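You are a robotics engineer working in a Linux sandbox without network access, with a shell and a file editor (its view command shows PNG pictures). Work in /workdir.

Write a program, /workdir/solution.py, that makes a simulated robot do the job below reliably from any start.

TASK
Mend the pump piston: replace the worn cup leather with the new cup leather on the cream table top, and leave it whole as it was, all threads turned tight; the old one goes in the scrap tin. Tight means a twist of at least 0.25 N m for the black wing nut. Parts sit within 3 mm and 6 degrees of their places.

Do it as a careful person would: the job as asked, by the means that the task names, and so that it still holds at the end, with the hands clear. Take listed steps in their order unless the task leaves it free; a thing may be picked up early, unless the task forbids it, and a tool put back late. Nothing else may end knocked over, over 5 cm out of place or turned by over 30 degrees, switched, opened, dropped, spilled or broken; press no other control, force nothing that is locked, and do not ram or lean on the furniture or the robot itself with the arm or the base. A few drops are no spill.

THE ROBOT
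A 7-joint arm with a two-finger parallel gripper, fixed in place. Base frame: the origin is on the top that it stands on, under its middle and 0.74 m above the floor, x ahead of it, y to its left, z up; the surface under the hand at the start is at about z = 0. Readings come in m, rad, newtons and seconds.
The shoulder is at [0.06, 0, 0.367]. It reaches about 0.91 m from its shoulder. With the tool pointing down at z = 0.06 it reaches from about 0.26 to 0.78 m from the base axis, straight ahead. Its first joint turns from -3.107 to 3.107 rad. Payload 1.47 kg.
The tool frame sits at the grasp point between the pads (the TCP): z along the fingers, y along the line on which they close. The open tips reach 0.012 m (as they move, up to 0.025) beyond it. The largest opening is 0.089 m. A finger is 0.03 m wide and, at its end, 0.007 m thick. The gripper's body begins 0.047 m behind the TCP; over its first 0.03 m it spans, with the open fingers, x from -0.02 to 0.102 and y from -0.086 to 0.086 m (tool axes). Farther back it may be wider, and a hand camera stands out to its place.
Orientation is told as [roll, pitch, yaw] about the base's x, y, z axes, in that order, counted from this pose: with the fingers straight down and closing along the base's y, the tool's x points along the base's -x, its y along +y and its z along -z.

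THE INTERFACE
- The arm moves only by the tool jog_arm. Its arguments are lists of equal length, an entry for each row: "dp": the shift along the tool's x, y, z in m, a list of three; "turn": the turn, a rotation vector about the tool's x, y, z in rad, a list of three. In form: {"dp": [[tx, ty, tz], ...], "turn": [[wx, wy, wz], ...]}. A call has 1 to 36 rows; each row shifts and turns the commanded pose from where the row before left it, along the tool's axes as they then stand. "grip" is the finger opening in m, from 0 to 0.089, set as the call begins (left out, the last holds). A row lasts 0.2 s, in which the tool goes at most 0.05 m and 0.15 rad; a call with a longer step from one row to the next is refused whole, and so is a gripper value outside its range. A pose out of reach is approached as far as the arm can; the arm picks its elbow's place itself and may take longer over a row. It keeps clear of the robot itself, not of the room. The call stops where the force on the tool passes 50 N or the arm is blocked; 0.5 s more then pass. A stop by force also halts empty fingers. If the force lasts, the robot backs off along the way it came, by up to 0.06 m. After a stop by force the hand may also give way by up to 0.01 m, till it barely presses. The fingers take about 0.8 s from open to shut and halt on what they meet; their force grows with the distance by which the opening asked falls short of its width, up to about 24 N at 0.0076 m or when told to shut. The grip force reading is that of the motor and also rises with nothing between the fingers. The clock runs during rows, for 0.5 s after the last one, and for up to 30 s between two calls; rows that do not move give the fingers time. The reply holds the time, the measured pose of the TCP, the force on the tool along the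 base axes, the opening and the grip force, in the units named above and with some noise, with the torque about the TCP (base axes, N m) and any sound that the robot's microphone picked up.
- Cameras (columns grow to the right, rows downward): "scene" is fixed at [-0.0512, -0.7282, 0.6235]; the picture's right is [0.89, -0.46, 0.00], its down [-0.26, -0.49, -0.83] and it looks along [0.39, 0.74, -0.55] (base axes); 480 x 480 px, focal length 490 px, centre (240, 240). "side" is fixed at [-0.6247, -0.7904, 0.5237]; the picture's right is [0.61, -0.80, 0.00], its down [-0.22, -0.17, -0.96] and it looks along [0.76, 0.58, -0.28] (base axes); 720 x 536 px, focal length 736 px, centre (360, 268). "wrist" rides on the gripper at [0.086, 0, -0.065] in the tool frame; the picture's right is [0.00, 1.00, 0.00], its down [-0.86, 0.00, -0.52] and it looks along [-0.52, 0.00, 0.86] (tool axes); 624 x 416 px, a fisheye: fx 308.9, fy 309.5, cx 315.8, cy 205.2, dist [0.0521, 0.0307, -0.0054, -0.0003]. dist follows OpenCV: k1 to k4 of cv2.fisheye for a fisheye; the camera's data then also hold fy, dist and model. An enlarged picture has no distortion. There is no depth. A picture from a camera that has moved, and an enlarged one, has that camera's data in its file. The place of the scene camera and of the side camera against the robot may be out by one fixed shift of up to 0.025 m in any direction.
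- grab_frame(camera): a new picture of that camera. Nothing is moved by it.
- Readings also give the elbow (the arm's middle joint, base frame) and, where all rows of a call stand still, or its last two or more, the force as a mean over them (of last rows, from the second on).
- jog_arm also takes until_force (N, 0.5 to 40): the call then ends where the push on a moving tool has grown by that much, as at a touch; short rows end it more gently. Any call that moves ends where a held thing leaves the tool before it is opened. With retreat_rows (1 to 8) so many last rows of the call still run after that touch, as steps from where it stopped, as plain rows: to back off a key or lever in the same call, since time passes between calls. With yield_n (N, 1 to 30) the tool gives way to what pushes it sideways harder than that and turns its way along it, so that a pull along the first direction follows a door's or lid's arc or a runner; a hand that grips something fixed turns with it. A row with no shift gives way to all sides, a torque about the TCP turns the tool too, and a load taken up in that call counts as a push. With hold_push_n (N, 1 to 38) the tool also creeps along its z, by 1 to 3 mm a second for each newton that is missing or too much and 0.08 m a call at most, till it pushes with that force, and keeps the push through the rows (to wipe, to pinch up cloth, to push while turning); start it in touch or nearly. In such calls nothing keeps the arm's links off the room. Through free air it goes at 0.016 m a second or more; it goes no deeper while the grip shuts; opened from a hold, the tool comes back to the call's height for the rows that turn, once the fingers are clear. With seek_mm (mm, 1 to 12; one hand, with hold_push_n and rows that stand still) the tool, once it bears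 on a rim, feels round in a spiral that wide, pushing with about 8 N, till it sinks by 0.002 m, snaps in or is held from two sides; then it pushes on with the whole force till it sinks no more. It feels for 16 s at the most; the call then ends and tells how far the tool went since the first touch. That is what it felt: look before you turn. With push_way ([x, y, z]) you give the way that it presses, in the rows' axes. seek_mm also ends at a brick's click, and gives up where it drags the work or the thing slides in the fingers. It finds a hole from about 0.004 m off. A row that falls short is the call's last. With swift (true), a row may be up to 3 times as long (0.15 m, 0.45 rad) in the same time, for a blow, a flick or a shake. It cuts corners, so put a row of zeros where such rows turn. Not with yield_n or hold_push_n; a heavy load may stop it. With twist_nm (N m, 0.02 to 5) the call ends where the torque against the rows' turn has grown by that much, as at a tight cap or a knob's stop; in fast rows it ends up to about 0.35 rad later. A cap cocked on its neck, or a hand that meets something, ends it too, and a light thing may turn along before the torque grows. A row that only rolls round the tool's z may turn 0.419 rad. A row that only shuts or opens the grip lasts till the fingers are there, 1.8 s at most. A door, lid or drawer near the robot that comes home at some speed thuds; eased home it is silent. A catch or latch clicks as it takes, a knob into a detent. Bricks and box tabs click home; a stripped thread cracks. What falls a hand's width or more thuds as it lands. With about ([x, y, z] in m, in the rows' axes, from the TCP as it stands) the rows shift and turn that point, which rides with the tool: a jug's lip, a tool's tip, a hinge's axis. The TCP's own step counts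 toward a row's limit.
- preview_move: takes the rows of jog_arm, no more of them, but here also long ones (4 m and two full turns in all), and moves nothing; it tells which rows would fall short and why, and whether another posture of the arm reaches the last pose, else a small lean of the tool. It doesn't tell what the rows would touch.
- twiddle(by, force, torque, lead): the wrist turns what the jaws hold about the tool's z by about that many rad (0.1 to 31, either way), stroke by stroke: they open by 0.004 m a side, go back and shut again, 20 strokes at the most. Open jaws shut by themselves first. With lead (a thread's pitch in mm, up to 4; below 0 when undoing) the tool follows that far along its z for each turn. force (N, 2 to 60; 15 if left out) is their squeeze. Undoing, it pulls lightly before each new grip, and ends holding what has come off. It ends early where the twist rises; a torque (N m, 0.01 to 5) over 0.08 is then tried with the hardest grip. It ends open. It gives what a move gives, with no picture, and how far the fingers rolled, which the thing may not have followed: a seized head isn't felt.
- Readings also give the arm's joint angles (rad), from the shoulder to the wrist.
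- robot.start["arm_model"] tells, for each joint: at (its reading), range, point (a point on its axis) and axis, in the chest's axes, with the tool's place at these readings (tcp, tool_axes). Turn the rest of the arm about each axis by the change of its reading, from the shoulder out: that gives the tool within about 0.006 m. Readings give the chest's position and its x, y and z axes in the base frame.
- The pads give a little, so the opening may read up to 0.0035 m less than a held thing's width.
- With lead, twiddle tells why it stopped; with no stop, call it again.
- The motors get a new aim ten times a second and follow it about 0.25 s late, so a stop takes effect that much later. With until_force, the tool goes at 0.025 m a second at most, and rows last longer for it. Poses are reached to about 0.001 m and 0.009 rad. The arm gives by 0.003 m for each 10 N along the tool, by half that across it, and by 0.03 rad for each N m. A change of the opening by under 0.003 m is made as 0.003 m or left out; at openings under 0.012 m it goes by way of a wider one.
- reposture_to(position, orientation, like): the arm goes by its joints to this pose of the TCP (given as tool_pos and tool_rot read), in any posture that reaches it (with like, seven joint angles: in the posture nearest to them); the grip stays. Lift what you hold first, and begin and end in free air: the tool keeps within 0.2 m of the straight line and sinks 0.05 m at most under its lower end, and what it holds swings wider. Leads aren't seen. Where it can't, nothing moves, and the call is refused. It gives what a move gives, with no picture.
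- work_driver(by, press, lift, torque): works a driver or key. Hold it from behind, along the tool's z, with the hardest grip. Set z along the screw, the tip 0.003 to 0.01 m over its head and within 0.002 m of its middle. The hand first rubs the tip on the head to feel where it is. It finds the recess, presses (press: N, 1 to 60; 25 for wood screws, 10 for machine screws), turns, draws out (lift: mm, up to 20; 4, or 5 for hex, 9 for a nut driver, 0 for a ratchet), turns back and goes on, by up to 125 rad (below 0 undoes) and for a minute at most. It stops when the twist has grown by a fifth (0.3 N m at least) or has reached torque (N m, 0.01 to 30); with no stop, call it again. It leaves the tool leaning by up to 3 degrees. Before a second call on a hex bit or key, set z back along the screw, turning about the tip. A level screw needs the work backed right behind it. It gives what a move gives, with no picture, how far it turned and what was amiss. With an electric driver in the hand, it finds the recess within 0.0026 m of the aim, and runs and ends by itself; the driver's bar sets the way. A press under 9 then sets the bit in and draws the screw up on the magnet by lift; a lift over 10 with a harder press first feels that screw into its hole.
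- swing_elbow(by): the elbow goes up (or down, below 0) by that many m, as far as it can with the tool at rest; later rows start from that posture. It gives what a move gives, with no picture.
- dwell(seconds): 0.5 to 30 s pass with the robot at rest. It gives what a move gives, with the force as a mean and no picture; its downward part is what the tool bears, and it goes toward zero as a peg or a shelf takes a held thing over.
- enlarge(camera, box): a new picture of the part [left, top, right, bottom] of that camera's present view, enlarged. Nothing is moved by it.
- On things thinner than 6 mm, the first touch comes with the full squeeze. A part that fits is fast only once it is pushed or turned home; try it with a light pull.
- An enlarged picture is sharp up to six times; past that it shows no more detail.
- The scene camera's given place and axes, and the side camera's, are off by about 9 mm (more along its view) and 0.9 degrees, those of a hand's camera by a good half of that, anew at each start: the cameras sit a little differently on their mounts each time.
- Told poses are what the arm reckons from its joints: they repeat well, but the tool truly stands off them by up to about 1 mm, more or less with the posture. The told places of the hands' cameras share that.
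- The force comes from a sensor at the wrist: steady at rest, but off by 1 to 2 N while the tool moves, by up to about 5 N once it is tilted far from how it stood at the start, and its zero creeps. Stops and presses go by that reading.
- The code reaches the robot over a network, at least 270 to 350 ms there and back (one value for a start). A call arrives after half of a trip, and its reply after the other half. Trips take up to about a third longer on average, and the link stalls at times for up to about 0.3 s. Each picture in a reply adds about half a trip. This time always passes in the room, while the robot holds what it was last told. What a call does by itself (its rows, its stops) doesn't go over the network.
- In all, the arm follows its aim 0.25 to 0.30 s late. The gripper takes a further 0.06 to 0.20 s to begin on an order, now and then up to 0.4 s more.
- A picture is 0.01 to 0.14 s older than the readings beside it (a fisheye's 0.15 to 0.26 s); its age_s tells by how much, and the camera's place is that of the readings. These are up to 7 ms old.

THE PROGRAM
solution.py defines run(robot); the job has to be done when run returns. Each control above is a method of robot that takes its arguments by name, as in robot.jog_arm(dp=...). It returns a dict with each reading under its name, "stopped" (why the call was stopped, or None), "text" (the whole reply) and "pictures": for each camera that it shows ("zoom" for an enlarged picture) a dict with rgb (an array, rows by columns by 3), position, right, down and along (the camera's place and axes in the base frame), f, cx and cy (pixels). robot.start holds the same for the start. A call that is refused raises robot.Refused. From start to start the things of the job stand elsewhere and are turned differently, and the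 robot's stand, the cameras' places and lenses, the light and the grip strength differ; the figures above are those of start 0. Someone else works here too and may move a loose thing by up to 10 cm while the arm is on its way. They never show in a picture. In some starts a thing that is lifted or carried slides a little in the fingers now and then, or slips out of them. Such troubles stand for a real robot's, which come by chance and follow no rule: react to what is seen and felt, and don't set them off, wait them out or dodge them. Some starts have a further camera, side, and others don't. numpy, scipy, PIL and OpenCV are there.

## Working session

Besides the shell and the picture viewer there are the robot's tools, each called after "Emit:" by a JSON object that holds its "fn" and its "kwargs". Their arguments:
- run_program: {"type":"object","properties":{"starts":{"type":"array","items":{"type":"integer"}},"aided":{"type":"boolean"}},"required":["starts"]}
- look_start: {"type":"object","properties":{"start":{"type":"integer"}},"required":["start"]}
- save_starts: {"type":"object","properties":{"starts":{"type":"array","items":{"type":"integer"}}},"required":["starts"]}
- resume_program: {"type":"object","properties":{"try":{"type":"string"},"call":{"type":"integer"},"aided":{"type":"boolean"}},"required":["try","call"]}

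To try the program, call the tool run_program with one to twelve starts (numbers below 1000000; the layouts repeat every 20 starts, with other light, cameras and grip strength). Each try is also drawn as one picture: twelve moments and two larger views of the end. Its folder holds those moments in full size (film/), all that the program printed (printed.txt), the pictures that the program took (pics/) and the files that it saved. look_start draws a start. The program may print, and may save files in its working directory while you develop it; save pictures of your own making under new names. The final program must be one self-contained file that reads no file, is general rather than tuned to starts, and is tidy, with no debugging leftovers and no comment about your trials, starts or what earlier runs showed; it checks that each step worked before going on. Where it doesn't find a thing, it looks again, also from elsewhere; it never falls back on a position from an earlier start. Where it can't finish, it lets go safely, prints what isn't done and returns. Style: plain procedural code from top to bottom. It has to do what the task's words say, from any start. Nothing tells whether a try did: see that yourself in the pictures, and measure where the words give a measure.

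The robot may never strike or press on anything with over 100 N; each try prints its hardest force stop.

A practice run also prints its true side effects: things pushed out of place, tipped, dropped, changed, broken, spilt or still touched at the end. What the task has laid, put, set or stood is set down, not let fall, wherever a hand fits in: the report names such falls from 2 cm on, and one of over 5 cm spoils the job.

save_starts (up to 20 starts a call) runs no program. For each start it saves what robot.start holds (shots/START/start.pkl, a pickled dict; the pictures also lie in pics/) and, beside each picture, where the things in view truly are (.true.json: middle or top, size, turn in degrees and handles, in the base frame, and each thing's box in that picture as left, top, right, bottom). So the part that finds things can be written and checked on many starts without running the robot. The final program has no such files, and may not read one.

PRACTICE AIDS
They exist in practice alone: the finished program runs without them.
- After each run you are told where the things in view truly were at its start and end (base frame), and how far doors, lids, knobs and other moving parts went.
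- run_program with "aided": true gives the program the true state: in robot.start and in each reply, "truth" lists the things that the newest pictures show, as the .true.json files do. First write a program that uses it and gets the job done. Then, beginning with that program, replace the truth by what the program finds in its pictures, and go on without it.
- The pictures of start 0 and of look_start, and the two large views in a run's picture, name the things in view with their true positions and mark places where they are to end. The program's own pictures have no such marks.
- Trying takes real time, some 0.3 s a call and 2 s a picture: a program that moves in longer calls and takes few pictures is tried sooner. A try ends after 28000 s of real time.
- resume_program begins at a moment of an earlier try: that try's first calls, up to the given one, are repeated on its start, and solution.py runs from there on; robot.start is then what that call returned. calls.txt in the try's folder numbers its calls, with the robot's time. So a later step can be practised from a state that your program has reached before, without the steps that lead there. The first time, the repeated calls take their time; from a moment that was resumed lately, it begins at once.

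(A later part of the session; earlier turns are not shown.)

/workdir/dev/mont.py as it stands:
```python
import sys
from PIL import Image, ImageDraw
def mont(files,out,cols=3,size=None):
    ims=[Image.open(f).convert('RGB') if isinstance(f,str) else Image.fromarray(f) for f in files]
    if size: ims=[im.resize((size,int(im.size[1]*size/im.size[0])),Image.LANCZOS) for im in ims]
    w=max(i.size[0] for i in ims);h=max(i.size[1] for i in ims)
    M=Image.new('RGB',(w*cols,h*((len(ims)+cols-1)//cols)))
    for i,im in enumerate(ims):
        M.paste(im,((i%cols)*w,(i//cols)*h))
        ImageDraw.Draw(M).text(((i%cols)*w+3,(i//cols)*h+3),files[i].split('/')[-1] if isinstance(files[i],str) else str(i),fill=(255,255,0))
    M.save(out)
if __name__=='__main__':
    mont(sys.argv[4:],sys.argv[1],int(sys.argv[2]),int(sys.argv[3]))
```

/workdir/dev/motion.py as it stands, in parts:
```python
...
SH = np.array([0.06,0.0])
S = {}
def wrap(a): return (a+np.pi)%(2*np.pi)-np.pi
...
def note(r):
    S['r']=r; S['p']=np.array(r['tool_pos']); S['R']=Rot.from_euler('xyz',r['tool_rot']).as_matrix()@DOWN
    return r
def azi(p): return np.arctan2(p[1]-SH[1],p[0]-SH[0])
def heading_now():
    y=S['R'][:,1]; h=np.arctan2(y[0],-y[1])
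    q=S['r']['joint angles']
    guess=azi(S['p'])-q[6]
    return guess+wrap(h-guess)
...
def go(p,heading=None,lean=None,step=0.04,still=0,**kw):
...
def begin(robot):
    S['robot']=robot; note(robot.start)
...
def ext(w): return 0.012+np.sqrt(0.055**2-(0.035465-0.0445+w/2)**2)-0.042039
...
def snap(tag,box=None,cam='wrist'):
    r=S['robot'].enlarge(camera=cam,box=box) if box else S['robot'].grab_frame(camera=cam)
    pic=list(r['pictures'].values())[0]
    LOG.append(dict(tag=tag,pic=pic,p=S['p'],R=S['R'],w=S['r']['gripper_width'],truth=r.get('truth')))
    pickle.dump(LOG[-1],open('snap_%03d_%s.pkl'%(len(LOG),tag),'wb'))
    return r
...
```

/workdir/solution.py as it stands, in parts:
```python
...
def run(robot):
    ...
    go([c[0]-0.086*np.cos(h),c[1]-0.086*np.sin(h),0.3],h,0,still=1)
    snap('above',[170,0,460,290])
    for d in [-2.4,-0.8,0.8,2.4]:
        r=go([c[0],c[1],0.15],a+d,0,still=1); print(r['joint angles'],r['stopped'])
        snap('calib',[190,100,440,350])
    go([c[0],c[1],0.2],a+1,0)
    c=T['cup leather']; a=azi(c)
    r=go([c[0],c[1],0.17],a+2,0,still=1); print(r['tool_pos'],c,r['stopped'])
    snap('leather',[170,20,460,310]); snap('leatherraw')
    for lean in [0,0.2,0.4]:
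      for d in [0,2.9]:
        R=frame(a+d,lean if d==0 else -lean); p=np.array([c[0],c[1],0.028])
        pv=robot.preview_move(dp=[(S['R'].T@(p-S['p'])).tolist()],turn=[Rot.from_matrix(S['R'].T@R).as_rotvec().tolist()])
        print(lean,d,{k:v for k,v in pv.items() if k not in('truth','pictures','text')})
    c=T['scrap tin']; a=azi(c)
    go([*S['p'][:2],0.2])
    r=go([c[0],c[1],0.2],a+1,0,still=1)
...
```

Emit:
{"fn": "run_program", "kwargs": {"starts": [21,22,25,27,29,32,34,37], "aided": true}}

```text
start 21: the program crashed; ended at 2 s after 2 calls; force stops 0; side effects: none; picture: runs/010_start21/film.png
truly, at the start (base frame, m): valve cage middle [0.29, -0.2, 0.028], turned -90.0 degrees; cup leather middle [0.156, -0.181, 0.008], turned -114.0 degrees; brass spacer middle [0.29, -0.2, 0.057], turned -90.0 degrees; cup leather middle [0.29, -0.2, 0.077], turned -90.0 degrees; iron keeper middle [0.29, -0.2, 0.086], turned -90.0 degrees; black wing nut middle [0.29, -0.2, 0.108], turned -90.0 degrees; worn cup leather middle [0.29, -0.2, 0.048], turned -90.0 degrees; scrap tin top [0.312, 0.019, 0.004], turned -96.0 degrees; tallow pot middle [0.29, -0.63, 0.031], turned -90.0 degrees; pump piston leaflet middle [0.542, -0.155, 0.133], turned -87.0 degrees
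truly, at the end (base frame, m): valve cage middle [0.29, -0.2, 0.028], turned -90.0 degrees; cup leather middle [0.156, -0.181, 0.008], turned -114.0 degrees; brass spacer middle [0.29, -0.2, 0.057], turned -90.0 degrees; cup leather middle [0.29, -0.2, 0.077], turned -90.0 degrees; iron keeper middle [0.29, -0.2, 0.086], turned -90.0 degrees; black wing nut middle [0.29, -0.2, 0.108], turned -90.0 degrees; worn cup leather middle [0.29, -0.2, 0.048], turned -90.0 degrees; scrap tin top [0.312, 0.019, 0.004], turned -96.0 degrees
Traceback (most recent call last):
  File "solution.py", line 79, in run
    r=note(robot.reposture_to(position=at(a,0.3,0.43).tolist(),orientation=rpy.tolist(),like=[a,-0.7,0,2.2,0,0.7,0]))
           ~~~~~~~~~~~~~~~~~~^^^^^^^^^^^^^^^^^^^^^^^^^^^^^^^^^^^^^^^^^^^^^^^^^^^^^^^^^^^^^^^^^^^^^^^^^^^^^^^^^^^^^^^
Refused: it found no way there; nothing moved

start 22: the program ran to its end; ended at 55 s after 34 calls; force stops 0; side effects: none; picture: runs/010_start22/film.png
truly, at the start (base frame, m): valve cage middle [0.134, -0.276, 0.028], turned -135.0 degrees; cup leather middle [0.229, -0.119, 0.008], turned 87.0 degrees; brass spacer middle [0.134, -0.276, 0.057], turned -135.0 degrees; cup leather middle [0.134, -0.276, 0.077], turned -135.0 degrees; iron keeper middle [0.134, -0.276, 0.086], turned -135.0 degrees; black wing nut middle [0.134, -0.276, 0.108], turned -135.0 degrees; worn cup leather middle [0.134, -0.276, 0.048], turned -135.0 degrees; scrap tin top [0.328, 0.055, 0.004], turned -131.0 degrees; scrap tin middle [0.328, 0.055, 0.018], turned -131.0 degrees
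truly, at the end (base frame, m): valve cage middle [0.134, -0.276, 0.028], turned -135.0 degrees; cup leather middle [0.229, -0.119, 0.008], turned 87.0 degrees; brass spacer middle [0.134, -0.276, 0.057], turned -135.0 degrees; cup leather middle [0.134, -0.276, 0.077], turned -135.0 degrees; iron keeper middle [0.134, -0.276, 0.086], turned -135.0 degrees; black wing nut middle [0.134, -0.276, 0.108], turned -135.0 degrees; worn cup leather middle [0.134, -0.276, 0.048], turned -135.0 degrees; scrap tin top [0.328, 0.055, 0.004], turned -131.0 degrees; scrap tin middle [0.328, 0.055, 0.018], turned -131.0 degrees; pump handle middle [0.661, 0.095, 0.012], turned -135.0 degrees
repost 4.3 [0.359, -0.0268, 0.4299] [0.008, 0.748, 3.056] F [0.1, 0.3, 0.0] M [0.0, 0.01, 0.0] w 0.0887 
[0.38, -1.368, -0.319, 2.876, -0.646, 0.939, 0.489]
[-0.403, -1.541, -0.476, 2.829, -0.995, 1.264, 0.766] None
[0.152, -1.407, -0.386, 2.861, -0.773, 1.019, 0.593] None
[0.756, -1.344, -0.251, 2.892, -0.515, 0.876, 0.393] None
[1.419, -1.326, -0.133, 2.911, -0.258, 0.806, 0.192] None
[-0.782, -0.279, -0.604, 2.887, -0.332, 0.511, 2.628] None
[-0.494, -0.36, -0.941, 2.871, -0.565, 0.56, 1.196] None
[-0.241, -0.546, -1.237, 2.834, -0.862, 0.703, -0.192] None
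[-0.099, -0.82, -1.389, 2.8, -1.114, 0.93, -1.611] None
[0.2289, -0.119, 0.1715] [ 0.229 -0.119  0.008] None
0 0 {'stopped': None, 'every row is in reach': ''}
0 2.9 {'stopped': None, 'every row is in reach': ''}
0.2 0 {'stopped': None, 'every row is in reach': ''}
0.2 2.9 {'stopped': None, 'every row is in reach': ''}
0.4 0 {'stopped': None, 'would fall short': "row 1 (row 1: the arm would meet the robot's body; short by 0.021 m and 0.279 rad; another posture of the arm reaches the last pose)"}
0.4 2.9 {'stopped': None, 'would fall short': "row 1 (row 1: the arm would meet the robot's body; short by 0.01 m and 0.07 rad; no clear posture reaches the last pose from here; it does with the tool turned by [-0.157, 0.175, -0.105] rad about the base axes)"}
45.88949203491211

start 25: the program crashed; ended at 50 s after 30 calls; force stops 0; side effects: none; picture: runs/010_start25/film.png
truly, at the start (base frame, m): valve cage middle [0.34, 0.35, 0.028], turned -90.0 degrees; cup leather middle [0.245, 0.155, 0.008], turned -36.0 degrees; brass spacer middle [0.34, 0.35, 0.057], turned -90.0 degrees; cup leather middle [0.34, 0.35, 0.077], turned -90.0 degrees; iron keeper middle [0.34, 0.35, 0.086], turned -90.0 degrees; black wing nut middle [0.34, 0.35, 0.108], turned -90.0 degrees; worn cup leather middle [0.34, 0.35, 0.048], turned -90.0 degrees; scrap tin top [0.332, 0.659, 0.004], turned -92.0 degrees; pump barrel middle [0.64, -0.05, 0.13], turned -90.0 degrees; tallow pot middle [0.34, -0.08, 0.031], turned -90.0 degrees
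truly, at the end (base frame, m): valve cage middle [0.34, 0.35, 0.028], turned -90.0 degrees; cup leather middle [0.245, 0.155, 0.008], turned -36.0 degrees; brass spacer middle [0.34, 0.35, 0.057], turned -90.0 degrees; cup leather middle [0.34, 0.35, 0.077], turned -90.0 degrees; iron keeper middle [0.34, 0.35, 0.086], turned -90.0 degrees; black wing nut middle [0.34, 0.35, 0.108], turned -90.0 degrees; worn cup leather middle [0.34, 0.35, 0.048], turned -90.0 degrees; scrap tin top [0.332, 0.659, 0.004], turned -92.0 degrees; tallow pot middle [0.34, -0.08, 0.031], turned -90.0 degrees; pump piston leaflet middle [0.552, 0.405, 0.133], turned -102.0 degrees; pump barrel middle [0.64, -0.05, 0.13], turned -90.0 degrees
repost 4.7 [0.3556, 0.05, 0.43] [-0.002, 0.747, -2.972] F [0.2, 0.3, 0.2] M [-0.05, 0.04, -0.03] w 0.0888 
[-0.227, -1.351, 0.281, 2.885, 0.559, 0.899, -0.424]
[0.538, -1.457, 0.431, 2.85, 0.869, 1.103, -0.66] None
[-0.052, -1.361, 0.314, 2.88, 0.63, 0.923, -0.478] None
[-0.367, -1.318, -0.066, 2.915, -0.133, 0.792, 0.098] None
[-0.398, -1.538, -0.461, 2.829, -0.995, 1.269, 0.78] None
[0.548, 0.248, 0.34, 2.321, -0.145, 0.59, 2.505] None
[0.33, 0.278, 0.559, 2.318, -0.264, 0.604, 0.995] None
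[0.07, 0.344, 0.813, 2.307, -0.424, 0.634, -0.494] None
[-0.208, 0.52, 1.105, 2.285, -0.719, 0.74, -1.89] None
[0.2449, 0.1553, 0.1704] [0.245 0.155 0.008] None
0 0 {'stopped': None, 'every row is in reach': ''}
0 2.9 {'stopped': None, 'every row is in reach': ''}
0.2 0 {'stopped': None, 'every row is in reach': ''}
0.2 2.9 {'stopped': None, 'would fall short': "row 1 (row 1: the arm would meet the robot's body; short by 0.023 m and 0.14 rad; no clear posture reaches the last pose from here; it does with the tool turned by [-0.122, 0.227, 0.0] rad about the base axes)"}
0.4 0 {'stopped': None, 'every row is in reach': ''}
0.4 2.9 {'stopped': None, 'would fall short': "row 1 (row 1: the arm would meet the robot's body; short by 0.041 m and 0.279 rad; no clear posture reaches the last pose from here; it does with the tool turned by [-0.227, 0.471, 0.0] rad about the base axes)"}
Traceback (most recent call last):
  File "solution.py", line 103, in run
    c=T['scrap tin']; a=azi(c)
      ~^^^^^^^^^^^^^
KeyError: 'scrap tin'

start 27: the program crashed; ended at 47 s after 30 calls; force stops 0; side effects: none; picture: runs/010_start27/film.png
truly, at the start (base frame, m): valve cage middle [0.34, 0.35, 0.028], turned -90.0 degrees; cup leather middle [0.347, 0.252, 0.008], turned 12.0 degrees; brass spacer middle [0.34, 0.35, 0.057], turned -90.0 degrees; cup leather middle [0.34, 0.35, 0.077], turned -90.0 degrees; iron keeper middle [0.34, 0.35, 0.086], turned -90.0 degrees; black wing nut middle [0.34, 0.35, 0.108], turned -90.0 degrees; worn cup leather middle [0.34, 0.35, 0.048], turned -90.0 degrees; scrap tin top [0.225, 0.621, 0.004], turned -96.0 degrees; scrap tin middle [0.225, 0.621, 0.018], turned -96.0 degrees
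truly, at the end (base frame, m): valve cage middle [0.34, 0.35, 0.028], turned -90.0 degrees; cup leather middle [0.347, 0.252, 0.008], turned 12.0 degrees; brass spacer middle [0.34, 0.35, 0.057], turned -90.0 degrees; cup leather middle [0.34, 0.35, 0.077], turned -90.0 degrees; iron keeper middle [0.34, 0.35, 0.086], turned -90.0 degrees; black wing nut middle [0.34, 0.35, 0.108], turned -90.0 degrees; worn cup leather middle [0.34, 0.35, 0.048], turned -90.0 degrees; scrap tin top [0.225, 0.621, 0.004], turned -96.0 degrees; pump piston leaflet middle [0.572, 0.419, 0.133], turned -87.0 degrees; tallow pot middle [0.34, -0.08, 0.031], turned -90.0 degrees; scrap tin middle [0.225, 0.621, 0.018], turned -96.0 degrees; pump barrel middle [0.64, -0.05, 0.13], turned -90.0 degrees
repost 4.1 [0.127, 0.2924, 0.4298] [0.0, 0.75, -1.798] F [-0.2, -0.5, -0.3] M [0.03, -0.03, 0.0] w 0.0889 
[0.869, -1.375, 0.328, 2.878, 0.649, 0.941, -0.489]
[0.803, -1.365, 0.307, 2.88, 0.616, 0.925, -0.471] None
[0.159, -1.33, 0.183, 2.906, 0.361, 0.831, -0.269] None
[-0.353, -1.312, -0.077, 2.913, -0.148, 0.792, 0.115] None
[-0.415, -1.527, -0.463, 2.827, -0.986, 1.25, 0.763] None
[0.527, 0.251, 0.363, 2.32, -0.161, 0.593, 2.515] None
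[0.304, 0.283, 0.583, 2.316, -0.274, 0.606, 1.007] None
[0.038, 0.356, 0.845, 2.307, -0.442, 0.637, -0.482] None
[-0.225, 0.538, 1.124, 2.283, -0.745, 0.75, -1.868] None
[0.3467, 0.2525, 0.1696] [0.347 0.252 0.008] None
0 0 {'stopped': None, 'every row is in reach': ''}
0 2.9 {'stopped': None, 'every row is in reach': ''}
0.2 0 {'stopped': None, 'every row is in reach': ''}
0.2 2.9 {'stopped': None, 'every row is in reach': ''}
0.4 0 {'stopped': None, 'every row is in reach': ''}
0.4 2.9 {'stopped': None, 'every row is in reach': ''}
Traceback (most recent call last):
  File "solution.py", line 103, in run
    c=T['scrap tin']; a=azi(c)
      ~^^^^^^^^^^^^^
KeyError: 'scrap tin'

start 29: the program crashed; ended at 2 s after 2 calls; force stops 0; side effects: none; picture: runs/010_start29/film.png
truly, at the start (base frame, m): valve cage middle [0.559, 0.007, 0.028], turned -135.0 degrees; cup leather middle [0.474, -0.099, 0.008], turned -78.0 degrees; brass spacer middle [0.559, 0.007, 0.057], turned -135.0 degrees; cup leather middle [0.559, 0.007, 0.077], turned -135.0 degrees; iron keeper middle [0.559, 0.007, 0.086], turned -135.0 degrees; black wing nut middle [0.559, 0.007, 0.108], turned -135.0 degrees; worn cup leather middle [0.559, 0.007, 0.048], turned -135.0 degrees; scrap tin top [0.697, 0.257, 0.004], turned -134.0 degrees; tallow pot middle [0.255, -0.297, 0.031], turned -135.0 degrees; pump barrel middle [0.488, -0.488, 0.13], turned -135.0 degrees
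truly, at the end (base frame, m): valve cage middle [0.559, 0.007, 0.028], turned -135.0 degrees; cup leather middle [0.474, -0.099, 0.008], turned -78.0 degrees; brass spacer middle [0.559, 0.007, 0.057], turned -135.0 degrees; cup leather middle [0.559, 0.007, 0.077], turned -135.0 degrees; iron keeper middle [0.559, 0.007, 0.086], turned -135.0 degrees; black wing nut middle [0.559, 0.007, 0.108], turned -135.0 degrees; worn cup leather middle [0.559, 0.007, 0.048], turned -135.0 degrees; scrap tin top [0.697, 0.257, 0.004], turned -134.0 degrees; pump barrel middle [0.488, -0.488, 0.13], turned -135.0 degrees; tallow pot middle [0.255, -0.297, 0.031], turned -135.0 degrees
Traceback (most recent call last):
  File "solution.py", line 79, in run
    r=note(robot.reposture_to(position=at(a,0.3,0.43).tolist(),orientation=rpy.tolist(),like=[a,-0.7,0,2.2,0,0.7,0]))
           ~~~~~~~~~~~~~~~~~~^^^^^^^^^^^^^^^^^^^^^^^^^^^^^^^^^^^^^^^^^^^^^^^^^^^^^^^^^^^^^^^^^^^^^^^^^^^^^^^^^^^^^^^
Refused: it found no way there; nothing moved

start 32: the program crashed; ended at 2 s after 2 calls; force stops 0; side effects: none; picture: runs/010_start32/film.png
truly, at the start (base frame, m): valve cage middle [0.3, -0.39, 0.028], turned -180.0 degrees; cup leather middle [0.357, -0.48, 0.008], turned -62.0 degrees; brass spacer middle [0.3, -0.39, 0.057], turned -180.0 degrees; cup leather middle [0.3, -0.39, 0.077], turned -180.0 degrees; iron keeper middle [0.3, -0.39, 0.086], turned -180.0 degrees; black wing nut middle [0.3, -0.39, 0.108], turned -180.0 degrees; worn cup leather middle [0.3, -0.39, 0.048], turned -180.0 degrees; scrap tin top [0.592, -0.356, 0.004], turned 151.0 degrees; scrap tin middle [0.592, -0.356, 0.018], turned 151.0 degrees
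truly, at the end (base frame, m): valve cage middle [0.3, -0.39, 0.028], turned -180.0 degrees; cup leather middle [0.357, -0.48, 0.008], turned -62.0 degrees; brass spacer middle [0.3, -0.39, 0.057], turned -180.0 degrees; cup leather middle [0.3, -0.39, 0.077], turned -180.0 degrees; iron keeper middle [0.3, -0.39, 0.086], turned -180.0 degrees; black wing nut middle [0.3, -0.39, 0.108], turned -180.0 degrees; worn cup leather middle [0.3, -0.39, 0.048], turned -180.0 degrees; scrap tin top [0.592, -0.356, 0.004], turned 151.0 degrees
Traceback (most recent call last):
  File "solution.py", line 79, in run
    r=note(robot.reposture_to(position=at(a,0.3,0.43).tolist(),orientation=rpy.tolist(),like=[a,-0.7,0,2.2,0,0.7,0]))
           ~~~~~~~~~~~~~~~~~~^^^^^^^^^^^^^^^^^^^^^^^^^^^^^^^^^^^^^^^^^^^^^^^^^^^^^^^^^^^^^^^^^^^^^^^^^^^^^^^^^^^^^^^
Refused: it found no way there; nothing moved

start 34: the program ran to its end; ended at 56 s after 33 calls; force stops 0; side effects: none; picture: runs/010_start34/film.png
truly, at the start (base frame, m): valve cage middle [0.629, -0.078, 0.028], turned -45.0 degrees; cup leather middle [0.812, -0.117, 0.008], turned -83.0 degrees; brass spacer middle [0.629, -0.078, 0.057], turned -45.0 degrees; cup leather middle [0.629, -0.078, 0.077], turned -45.0 degrees; iron keeper middle [0.629, -0.078, 0.086], turned -45.0 degrees; black wing nut middle [0.629, -0.078, 0.108], turned -45.0 degrees; worn cup leather middle [0.629, -0.078, 0.048], turned -45.0 degrees; scrap tin top [0.325, 0.162, 0.004], turned -16.0 degrees; pump piston leaflet middle [0.647, 0.21, 0.133], turned -32.0 degrees; scrap tin middle [0.325, 0.162, 0.018], turned -16.0 degrees; pump handle middle [0.258, 0.449, 0.012], turned -45.0 degrees
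truly, at the end (base frame, m): valve cage middle [0.629, -0.078, 0.028], turned -45.0 degrees; cup leather middle [0.812, -0.117, 0.008], turned -83.0 degrees; brass spacer middle [0.629, -0.078, 0.057], turned -45.0 degrees; cup leather middle [0.629, -0.078, 0.077], turned -45.0 degrees; iron keeper middle [0.629, -0.078, 0.086], turned -45.0 degrees; black wing nut middle [0.629, -0.078, 0.108], turned -45.0 degrees; worn cup leather middle [0.629, -0.078, 0.048], turned -45.0 degrees; scrap tin top [0.325, 0.162, 0.004], turned -16.0 degrees; scrap tin middle [0.325, 0.162, 0.018], turned -16.0 degrees; pump piston leaflet middle [0.647, 0.21, 0.133], turned -32.0 degrees; pump handle middle [0.258, 0.449, 0.012], turned -45.0 degrees
repost 5.2 [0.3194, 0.15, 0.4297] [-0.002, 0.747, -2.62] F [-0.1, 0.0, -0.1] M [-0.01, 0.0, 0.0] w 0.0889 
[0.115, -1.354, 0.291, 2.883, 0.574, 0.906, -0.431]
[0.637, -1.417, 0.387, 2.861, 0.784, 1.031, -0.602] None
[0.023, -1.354, 0.272, 2.89, 0.534, 0.888, -0.403] None
[-0.374, -1.309, -0.063, 2.915, -0.115, 0.791, 0.091] None
[-0.403, -1.538, -0.466, 2.829, -0.997, 1.257, 0.775] None
[0.099, 0.586, -0.267, 1.787, 0.206, 0.796, 2.264] None
[-0.155, 0.569, 0.021, 1.791, -0.014, 0.784, 0.81] None
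[-0.41, 0.593, 0.311, 1.787, -0.239, 0.799, -0.648] None
[-0.651, 0.665, 0.595, 1.775, -0.48, 0.846, -2.091] None
[0.7732, -0.1079, 0.1756] [ 0.812 -0.117  0.008] None
0 0 {'stopped': None, 'would fall short': 'row 1 (row 1: the arm is stretched; short by 0.132 m and 1.553 rad; no clear posture reaches the last pose from here; it does with the tool turned by [-0.087, -0.524, 0.0] rad about the base axes)'}
0 2.9 {'stopped': None, 'would fall short': 'row 1 (row 1: the arm is stretched; short by 0.144 m and 1.03 rad; no clear posture reaches the last pose from here; it does with the tool turned by [-0.209, -0.489, 0.0] rad about the base axes)'}
0.2 0 {'stopped': None, 'every row is in reach': ''}
0.2 2.9 {'stopped': None, 'every row is in reach': ''}
0.4 0 {'stopped': None, 'every row is in reach': ''}
0.4 2.9 {'stopped': None, 'every row is in reach': ''}
45.010531425476074

start 37: the program ran to its end; ended at 53 s after 33 calls; force stops 0; side effects: none; picture: runs/010_start37/film.png
truly, at the start (base frame, m): valve cage middle [0.39, -0.1, 0.028], turned -90.0 degrees; cup leather middle [0.457, -0.101, 0.008], turned -149.0 degrees; brass spacer middle [0.39, -0.1, 0.057], turned -90.0 degrees; cup leather middle [0.39, -0.1, 0.077], turned -90.0 degrees; iron keeper middle [0.39, -0.1, 0.086], turned -90.0 degrees; black wing nut middle [0.39, -0.1, 0.108], turned -90.0 degrees; worn cup leather middle [0.39, -0.1, 0.048], turned -90.0 degrees; scrap tin top [0.269, 0.151, 0.004], turned -82.0 degrees; pump piston leaflet middle [0.619, 0.067, 0.133], turned -93.0 degrees
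truly, at the end (base frame, m): valve cage middle [0.39, -0.1, 0.028], turned -90.0 degrees; cup leather middle [0.457, -0.101, 0.008], turned -149.0 degrees; brass spacer middle [0.39, -0.1, 0.057], turned -90.0 degrees; cup leather middle [0.39, -0.1, 0.077], turned -90.0 degrees; iron keeper middle [0.39, -0.1, 0.086], turned -90.0 degrees; black wing nut middle [0.39, -0.1, 0.108], turned -90.0 degrees; worn cup leather middle [0.39, -0.1, 0.048], turned -90.0 degrees; scrap tin top [0.269, 0.151, 0.004], turned -82.0 degrees; scrap tin middle [0.269, 0.151, 0.018], turned -82.0 degrees; pump piston leaflet middle [0.619, 0.067, 0.133], turned -93.0 degrees
repost 5.1 [0.3362, -0.1167, 0.4294] [-0.001, 0.749, 2.74] F [-0.1, -0.5, -0.6] M [0.04, -0.07, 0.05] w 0.0887 
[0.079, -1.375, -0.332, 2.878, -0.653, 0.942, 0.492]
[-0.415, -1.534, -0.468, 2.829, -0.99, 1.25, 0.761] None
[0.141, -1.403, -0.379, 2.857, -0.761, 1.016, 0.583] None
[0.75, -1.344, -0.257, 2.892, -0.504, 0.873, 0.377] None
[1.415, -1.311, -0.127, 2.909, -0.258, 0.801, 0.19] None
[-0.171, -0.049, -0.126, 2.697, -0.021, 0.492, 2.41] None
[-0.119, -0.042, -0.178, 2.695, -0.014, 0.492, 0.815] None
[-0.065, -0.051, -0.23, 2.697, -0.031, 0.494, -0.78] None
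[-0.007, -0.049, -0.291, 2.7, -0.031, 0.485, -2.372] None
[0.4571, -0.101, 0.1699] [ 0.457 -0.101  0.008] None
0 0 {'stopped': None, 'every row is in reach': ''}
0 2.9 {'stopped': None, 'every row is in reach': ''}
0.2 0 {'stopped': None, 'every row is in reach': ''}
0.2 2.9 {'stopped': None, 'every row is in reach': ''}
0.4 0 {'stopped': None, 'every row is in reach': ''}
0.4 2.9 {'stopped': None, 'every row is in reach': ''}
43.538291931152344
```

```bash
cd /workdir; ls runs; for d in runs/*start21 runs/*start34; do cat $d/printed.txt | cut -c1-420; done
```

```text
002_start0
003_start0
004_start0
005_start0
006_start0
007_start0
008_start0
009_start0
010_start21
010_start22
010_start25
010_start27
010_start29
010_start32
010_start34
010_start37
Traceback (most recent call last):
  File "solution.py", line 79, in run
    r=note(robot.reposture_to(position=at(a,0.3,0.43).tolist(),orientation=rpy.tolist(),like=[a,-0.7,0,2.2,0,0.7,0]))
           ~~~~~~~~~~~~~~~~~~^^^^^^^^^^^^^^^^^^^^^^^^^^^^^^^^^^^^^^^^^^^^^^^^^^^^^^^^^^^^^^^^^^^^^^^^^^^^^^^^^^^^^^^
Refused: it found no way there; nothing moved
repost 5.2 [0.3194, 0.15, 0.4297] [-0.002, 0.747, -2.62] F [-0.1, 0.0, -0.1] M [-0.01, 0.0, 0.0] w 0.0889 
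[0.115, -1.354, 0.291, 2.883, 0.574, 0.906, -0.431]
[0.637, -1.417, 0.387, 2.861, 0.784, 1.031, -0.602] None
[0.023, -1.354, 0.272, 2.89, 0.534, 0.888, -0.403] None
[-0.374, -1.309, -0.063, 2.915, -0.115, 0.791, 0.091] None
[-0.403, -1.538, -0.466, 2.829, -0.997, 1.257, 0.775] None
[0.099, 0.586, -0.267, 1.787, 0.206, 0.796, 2.264] None
[-0.155, 0.569, 0.021, 1.791, -0.014, 0.784, 0.81] None
[-0.41, 0.593, 0.311, 1.787, -0.239, 0.799, -0.648] None
[-0.651, 0.665, 0.595, 1.775, -0.48, 0.846, -2.091] None
[0.7732, -0.1079, 0.1756] [ 0.812 -0.117  0.008] None
0 0 {'stopped': None, 'would fall short': 'row 1 (row 1: the arm is stretched; short by 0.132 m and 1.553 rad; no clear posture reaches the last pose from here; it does with the tool turned by [-0.087, -0.524, 0.0] rad about the base axes)'}
0 2.9 {'stopped': None, 'would fall short': 'row 1 (row 1: the arm is stretched; short by 0.144 m and 1.03 rad; no clear posture reaches the last pose from here; it does with the tool turned by [-0.209, -0.489, 0.0] rad about the base axes)'}
0.2 0 {'stopped': None, 'every row is in reach': ''}
0.2 2.9 {'stopped': None, 'every row is in reach': ''}
0.4 0 {'stopped': None, 'every row is in reach': ''}
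0.4 2.9 {'stopped': None, 'every row is in reach': ''}
45.010531425476074
```

```bash
cd /workdir; python3 dev/mont.py /tmp/a.png 4 480 $(for s in 22 25 34 37; do ls runs/010_start$s/pics/*_wrist.png | sed -n 2,5p; done); python3 dev/mont.py /tmp/b.png 6 330 $(for s in 22 25 27 34 37; do ls runs/010_start$s/pics/*_zoom.png; done)
```

```text
(no output)
```

View /tmp/a.png

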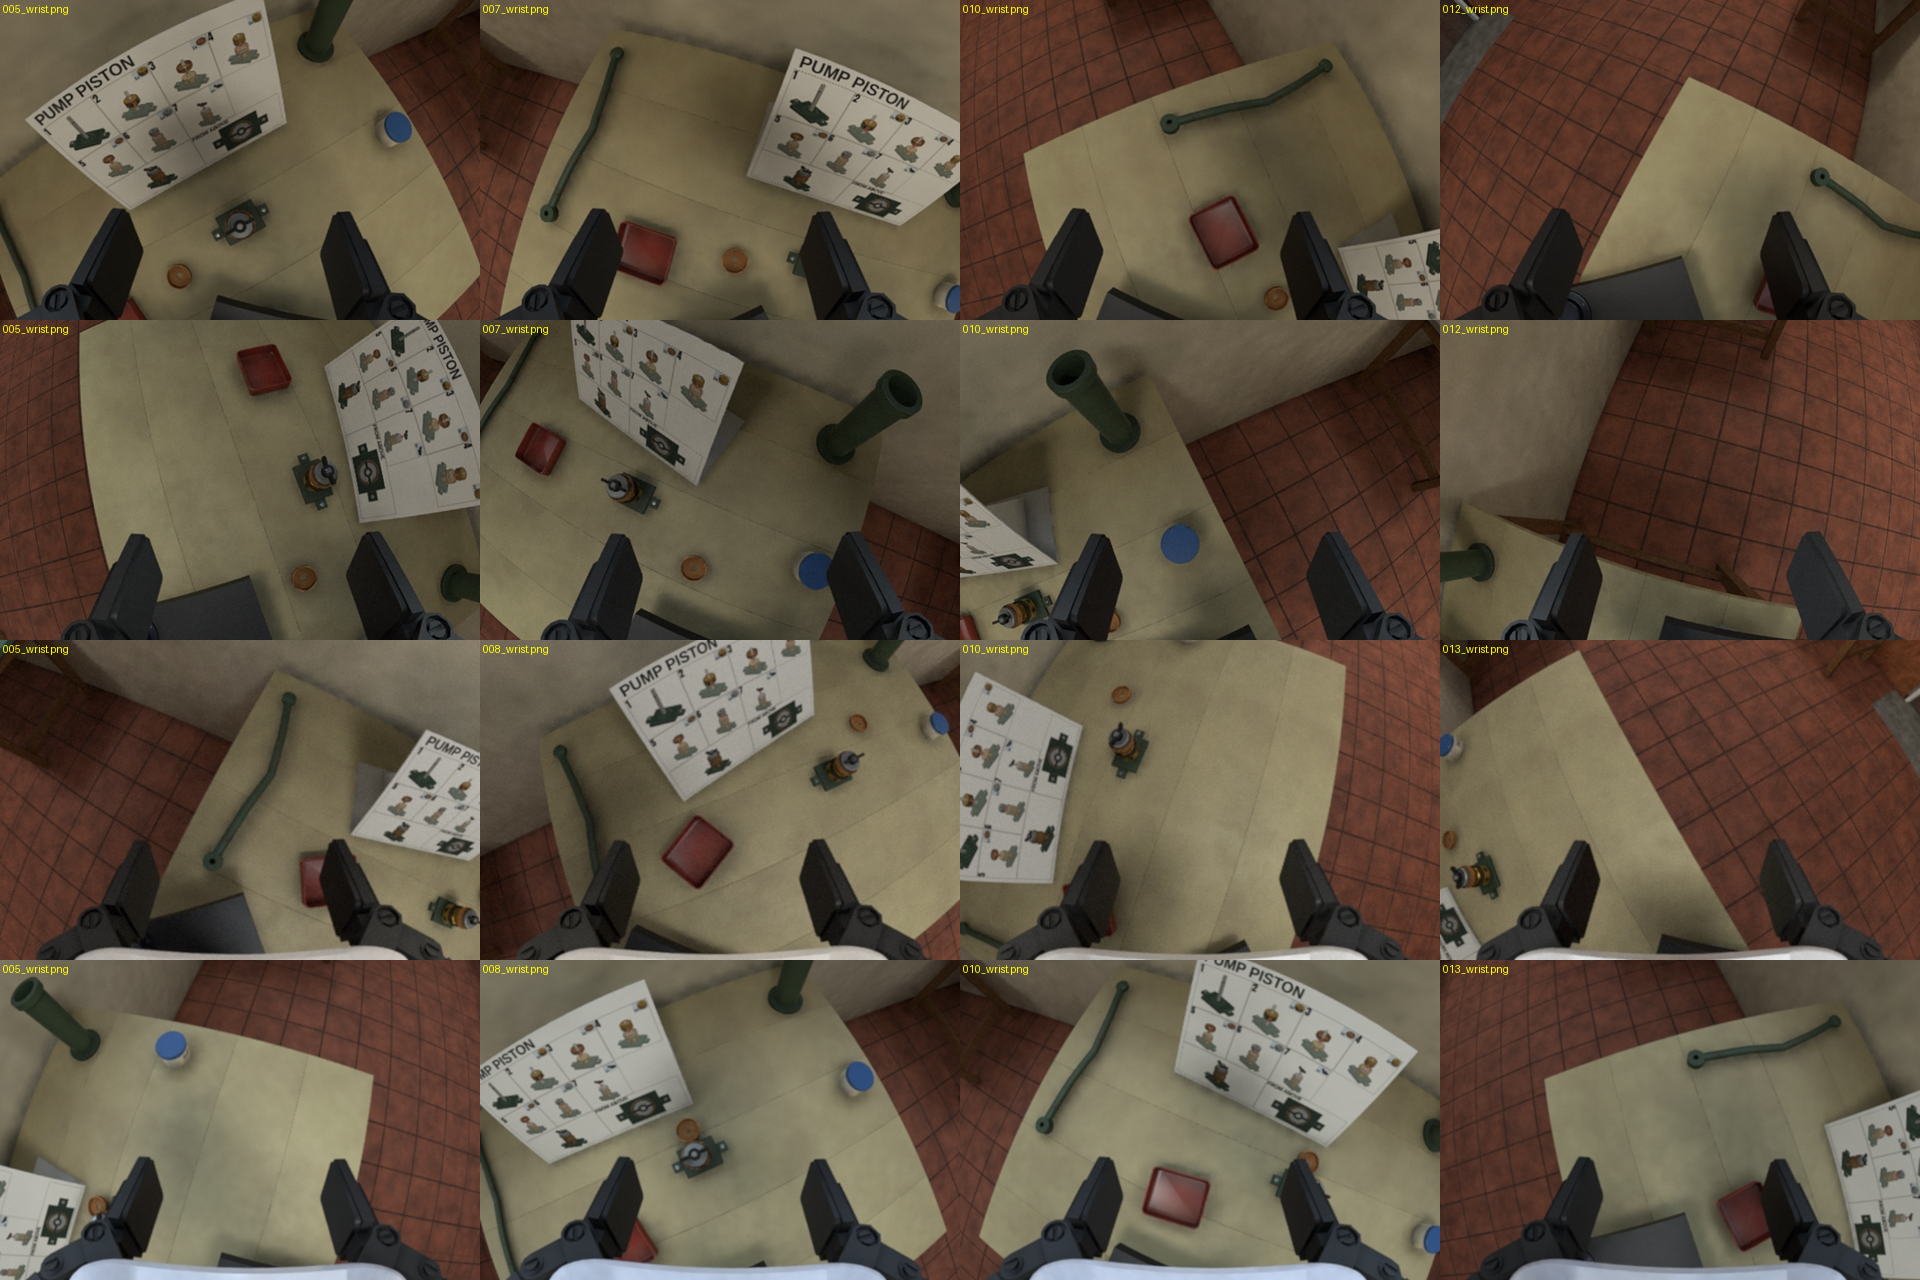

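View /tmp/b.png

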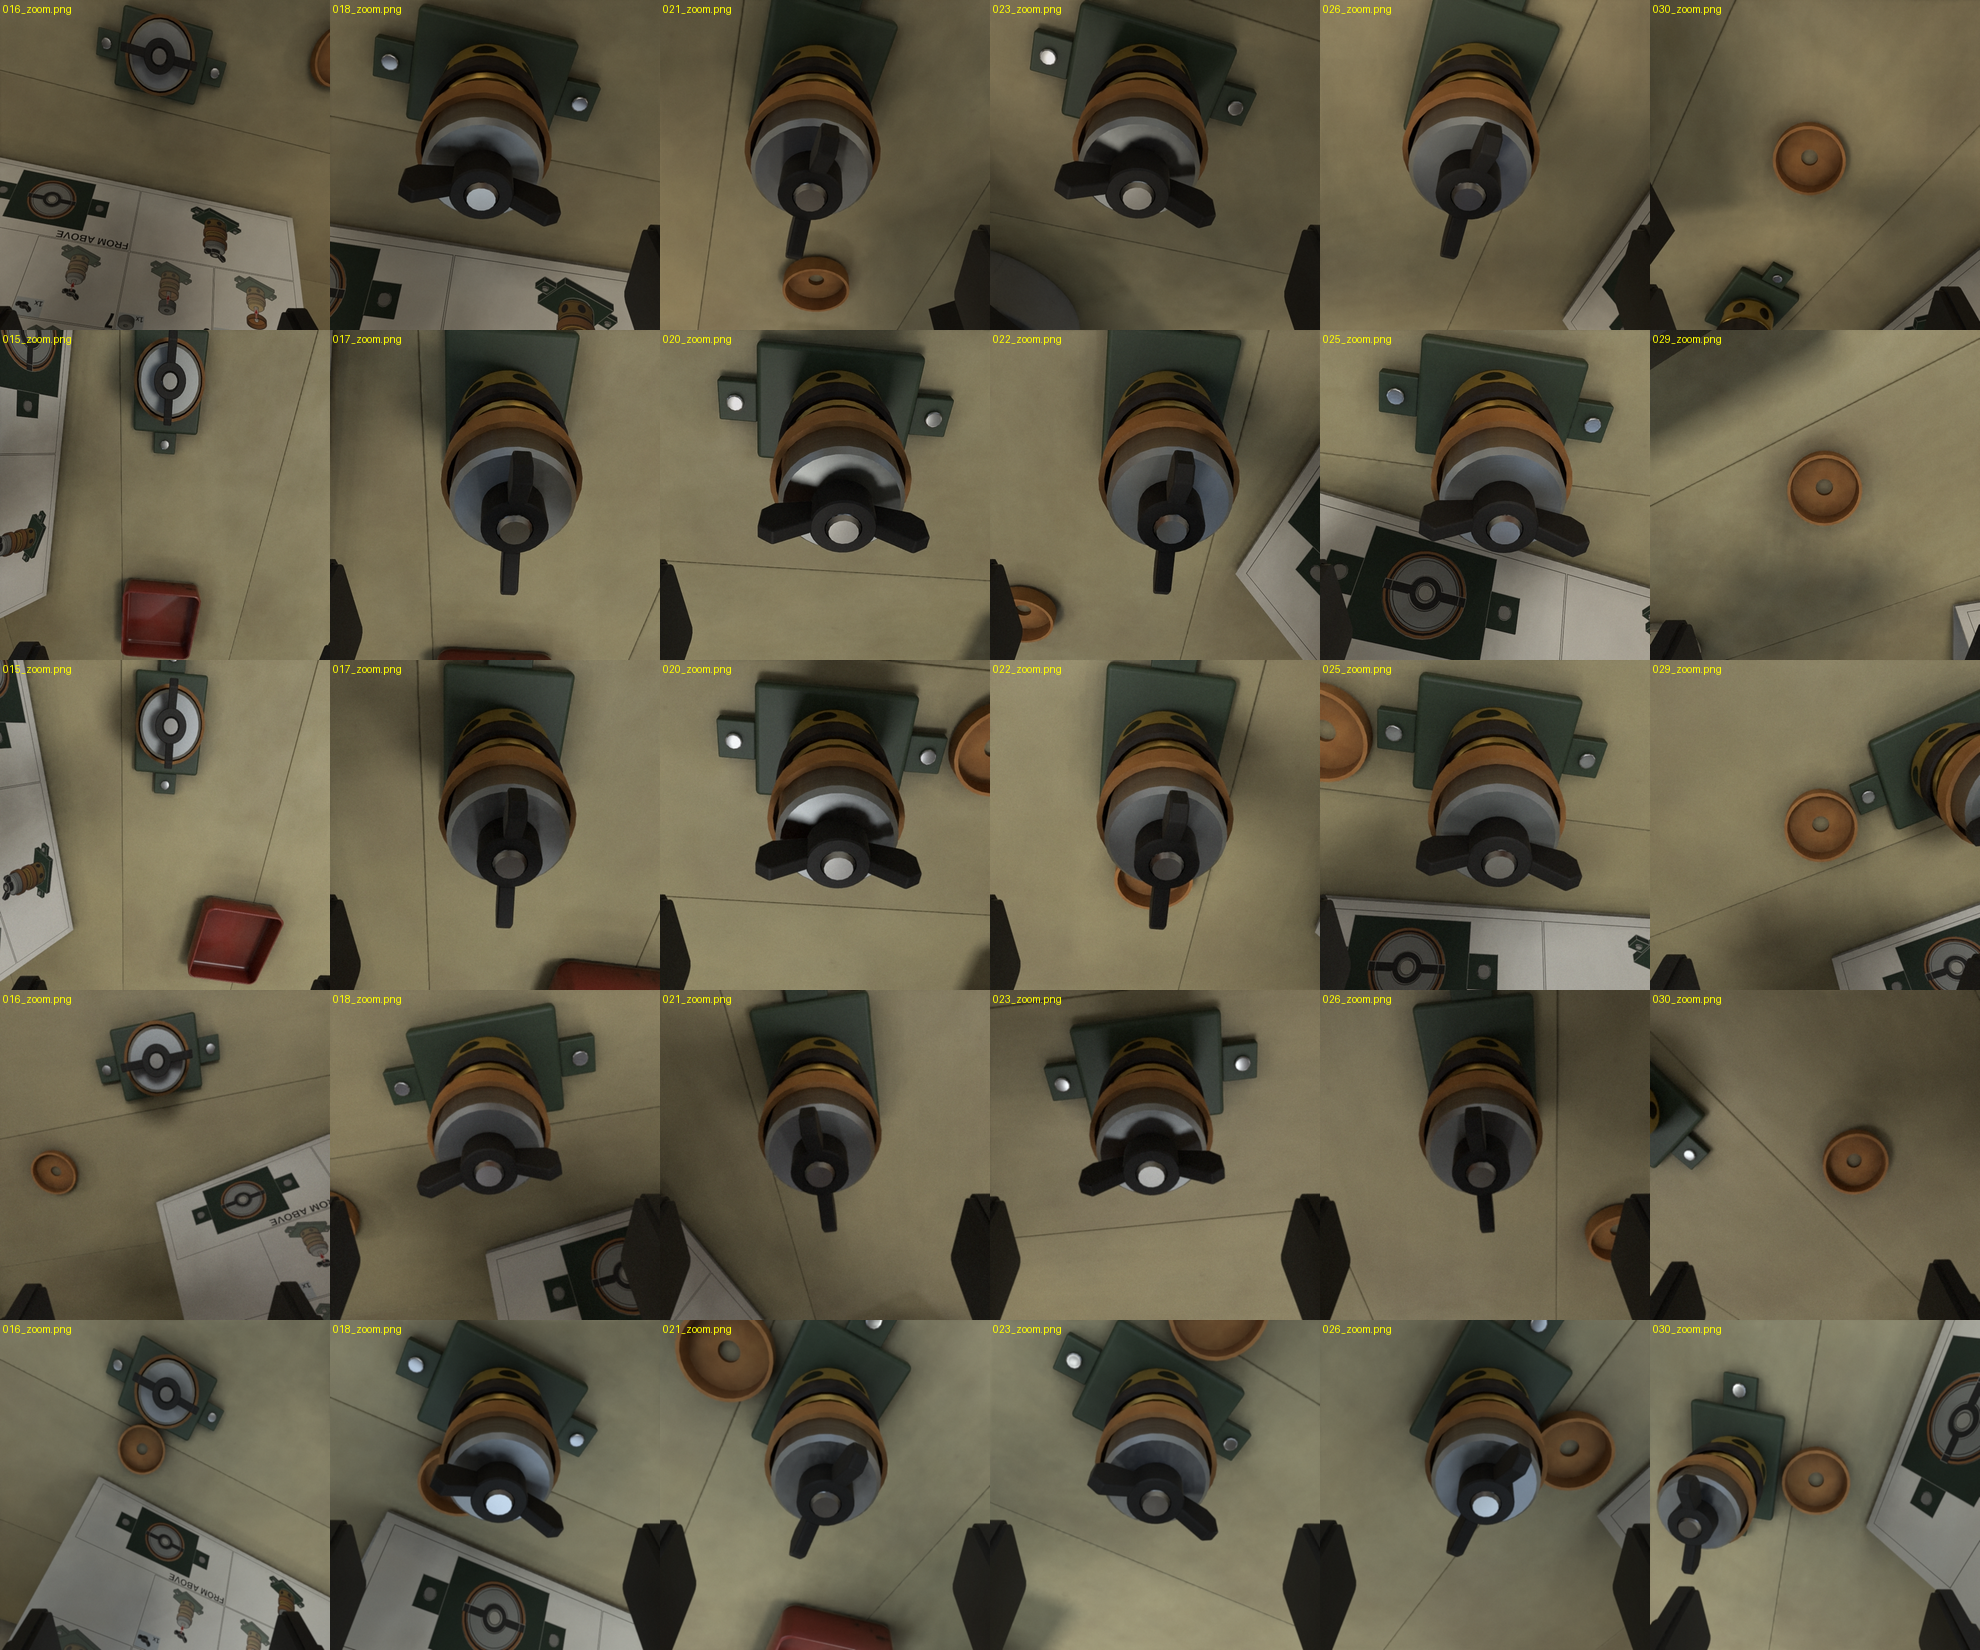

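```bash
cd /workdir
cat dev/motion.py > solution.py; cat >> solution.py <<'EOF'
def at(a,r,z): return np.array([SH[0]+r*np.cos(a),r*np.sin(a),z])
def axes(p): return np.array([p['right'],p['down'],p['along']]).T
def box(pt,rad):
    w=S['w']; c=S['p']+S['R']@S['ct']; A=S['R']@S['cR']
    P=(np.array(pt)+rad*np.array([[1,0,0],[-1,0,0],[0,1,0],[0,-1,0],[0,0,0]])@A.T-c)@A
    uv=cv2.fisheye.projectPoints(P[None],np.zeros(3),np.zeros(3),np.array([[w['f'],0,w['cx']],[0,w['fy'],w['cy']],[0,0,1.]]),w['dist'])[0][0]
    H,W=w['rgb'].shape[:2]
    lo=np.clip(uv.min(0),0,[W,H]); hi=np.clip(uv.max(0),0,[W,H])
    return [int(lo[0]),int(lo[1]),int(hi[0]),int(hi[1])]
def run(robot):
    begin(robot)
    w=S['w']=robot.start['pictures']['wrist']; S['ct']=S['R'].T@(w['position']-S['p']); S['cR']=S['R'].T@axes(w)
    a=azi(S['p']); out=[]
    go(at(a,0.42,0.42),a+np.clip(heading_now()-a,-1.5,1.5),0)
    for r_,d in [(0.42,heading_now()-a),(0.42,0),(0.35,0),(0.5,0)]:
        try:
            r=note(robot.reposture_to(position=at(a,r_,0.42).tolist(),orientation=[0,0,wrap(a+d+np.pi)],like=[a,-0.2,0,2.0,0,1.3,-d])); break
        except robot.Refused as e: out.append('refused')
    out.append(S['r']['joint angles'])
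    T={}
    for a in [-1.3,-0.45,0.4,1.25][::1 if a<0 else -1]:
        r=go(at(a,0.42,0.42),a,0.55,still=1); out.append(r['joint angles'][:3])
        r=snap('survey')
        for t in r['truth']:
            if t['name']!='cup leather' or t['centre'][2]<0.02: T[t['name']]=np.array(t.get('centre',t.get('top')))
    c=T['valve cage']; a=azi(c)
    for d,z,back in [(-2.4,0.25,0.03),(-2.4,0.15,0),(-0.8,0.15,0),(0.8,0.15,0),(2.4,0.15,0),(0.8,0.2,0.06)]:
        h=a+d
        if z>0.22: go([c[0]-back*np.cos(h),c[1]-back*np.sin(h),0.33],h,0)
        r=go([c[0]-back*np.cos(h),c[1]-back*np.sin(h),z],h,0,still=1)
        snap('calib',box([c[0],c[1],0.065],0.085))
    c=T['cup leather']; a=azi(c)
    r=go([c[0],c[1],0.16],a+0.3,0.3 if np.hypot(*(c[:2]-SH))>0.68 else 0,still=1)
    snap('leather',box(c,0.06)); snap('leatherraw')
    c=T['scrap tin']; a=azi(c)
    go([*S['p'][:2],0.2])
    r=go([c[0],c[1],0.2],a+2,0,still=1)
    snap('tin')
    open('info.txt','w').write(str(out))
EOF
```

```text
(no output)
```

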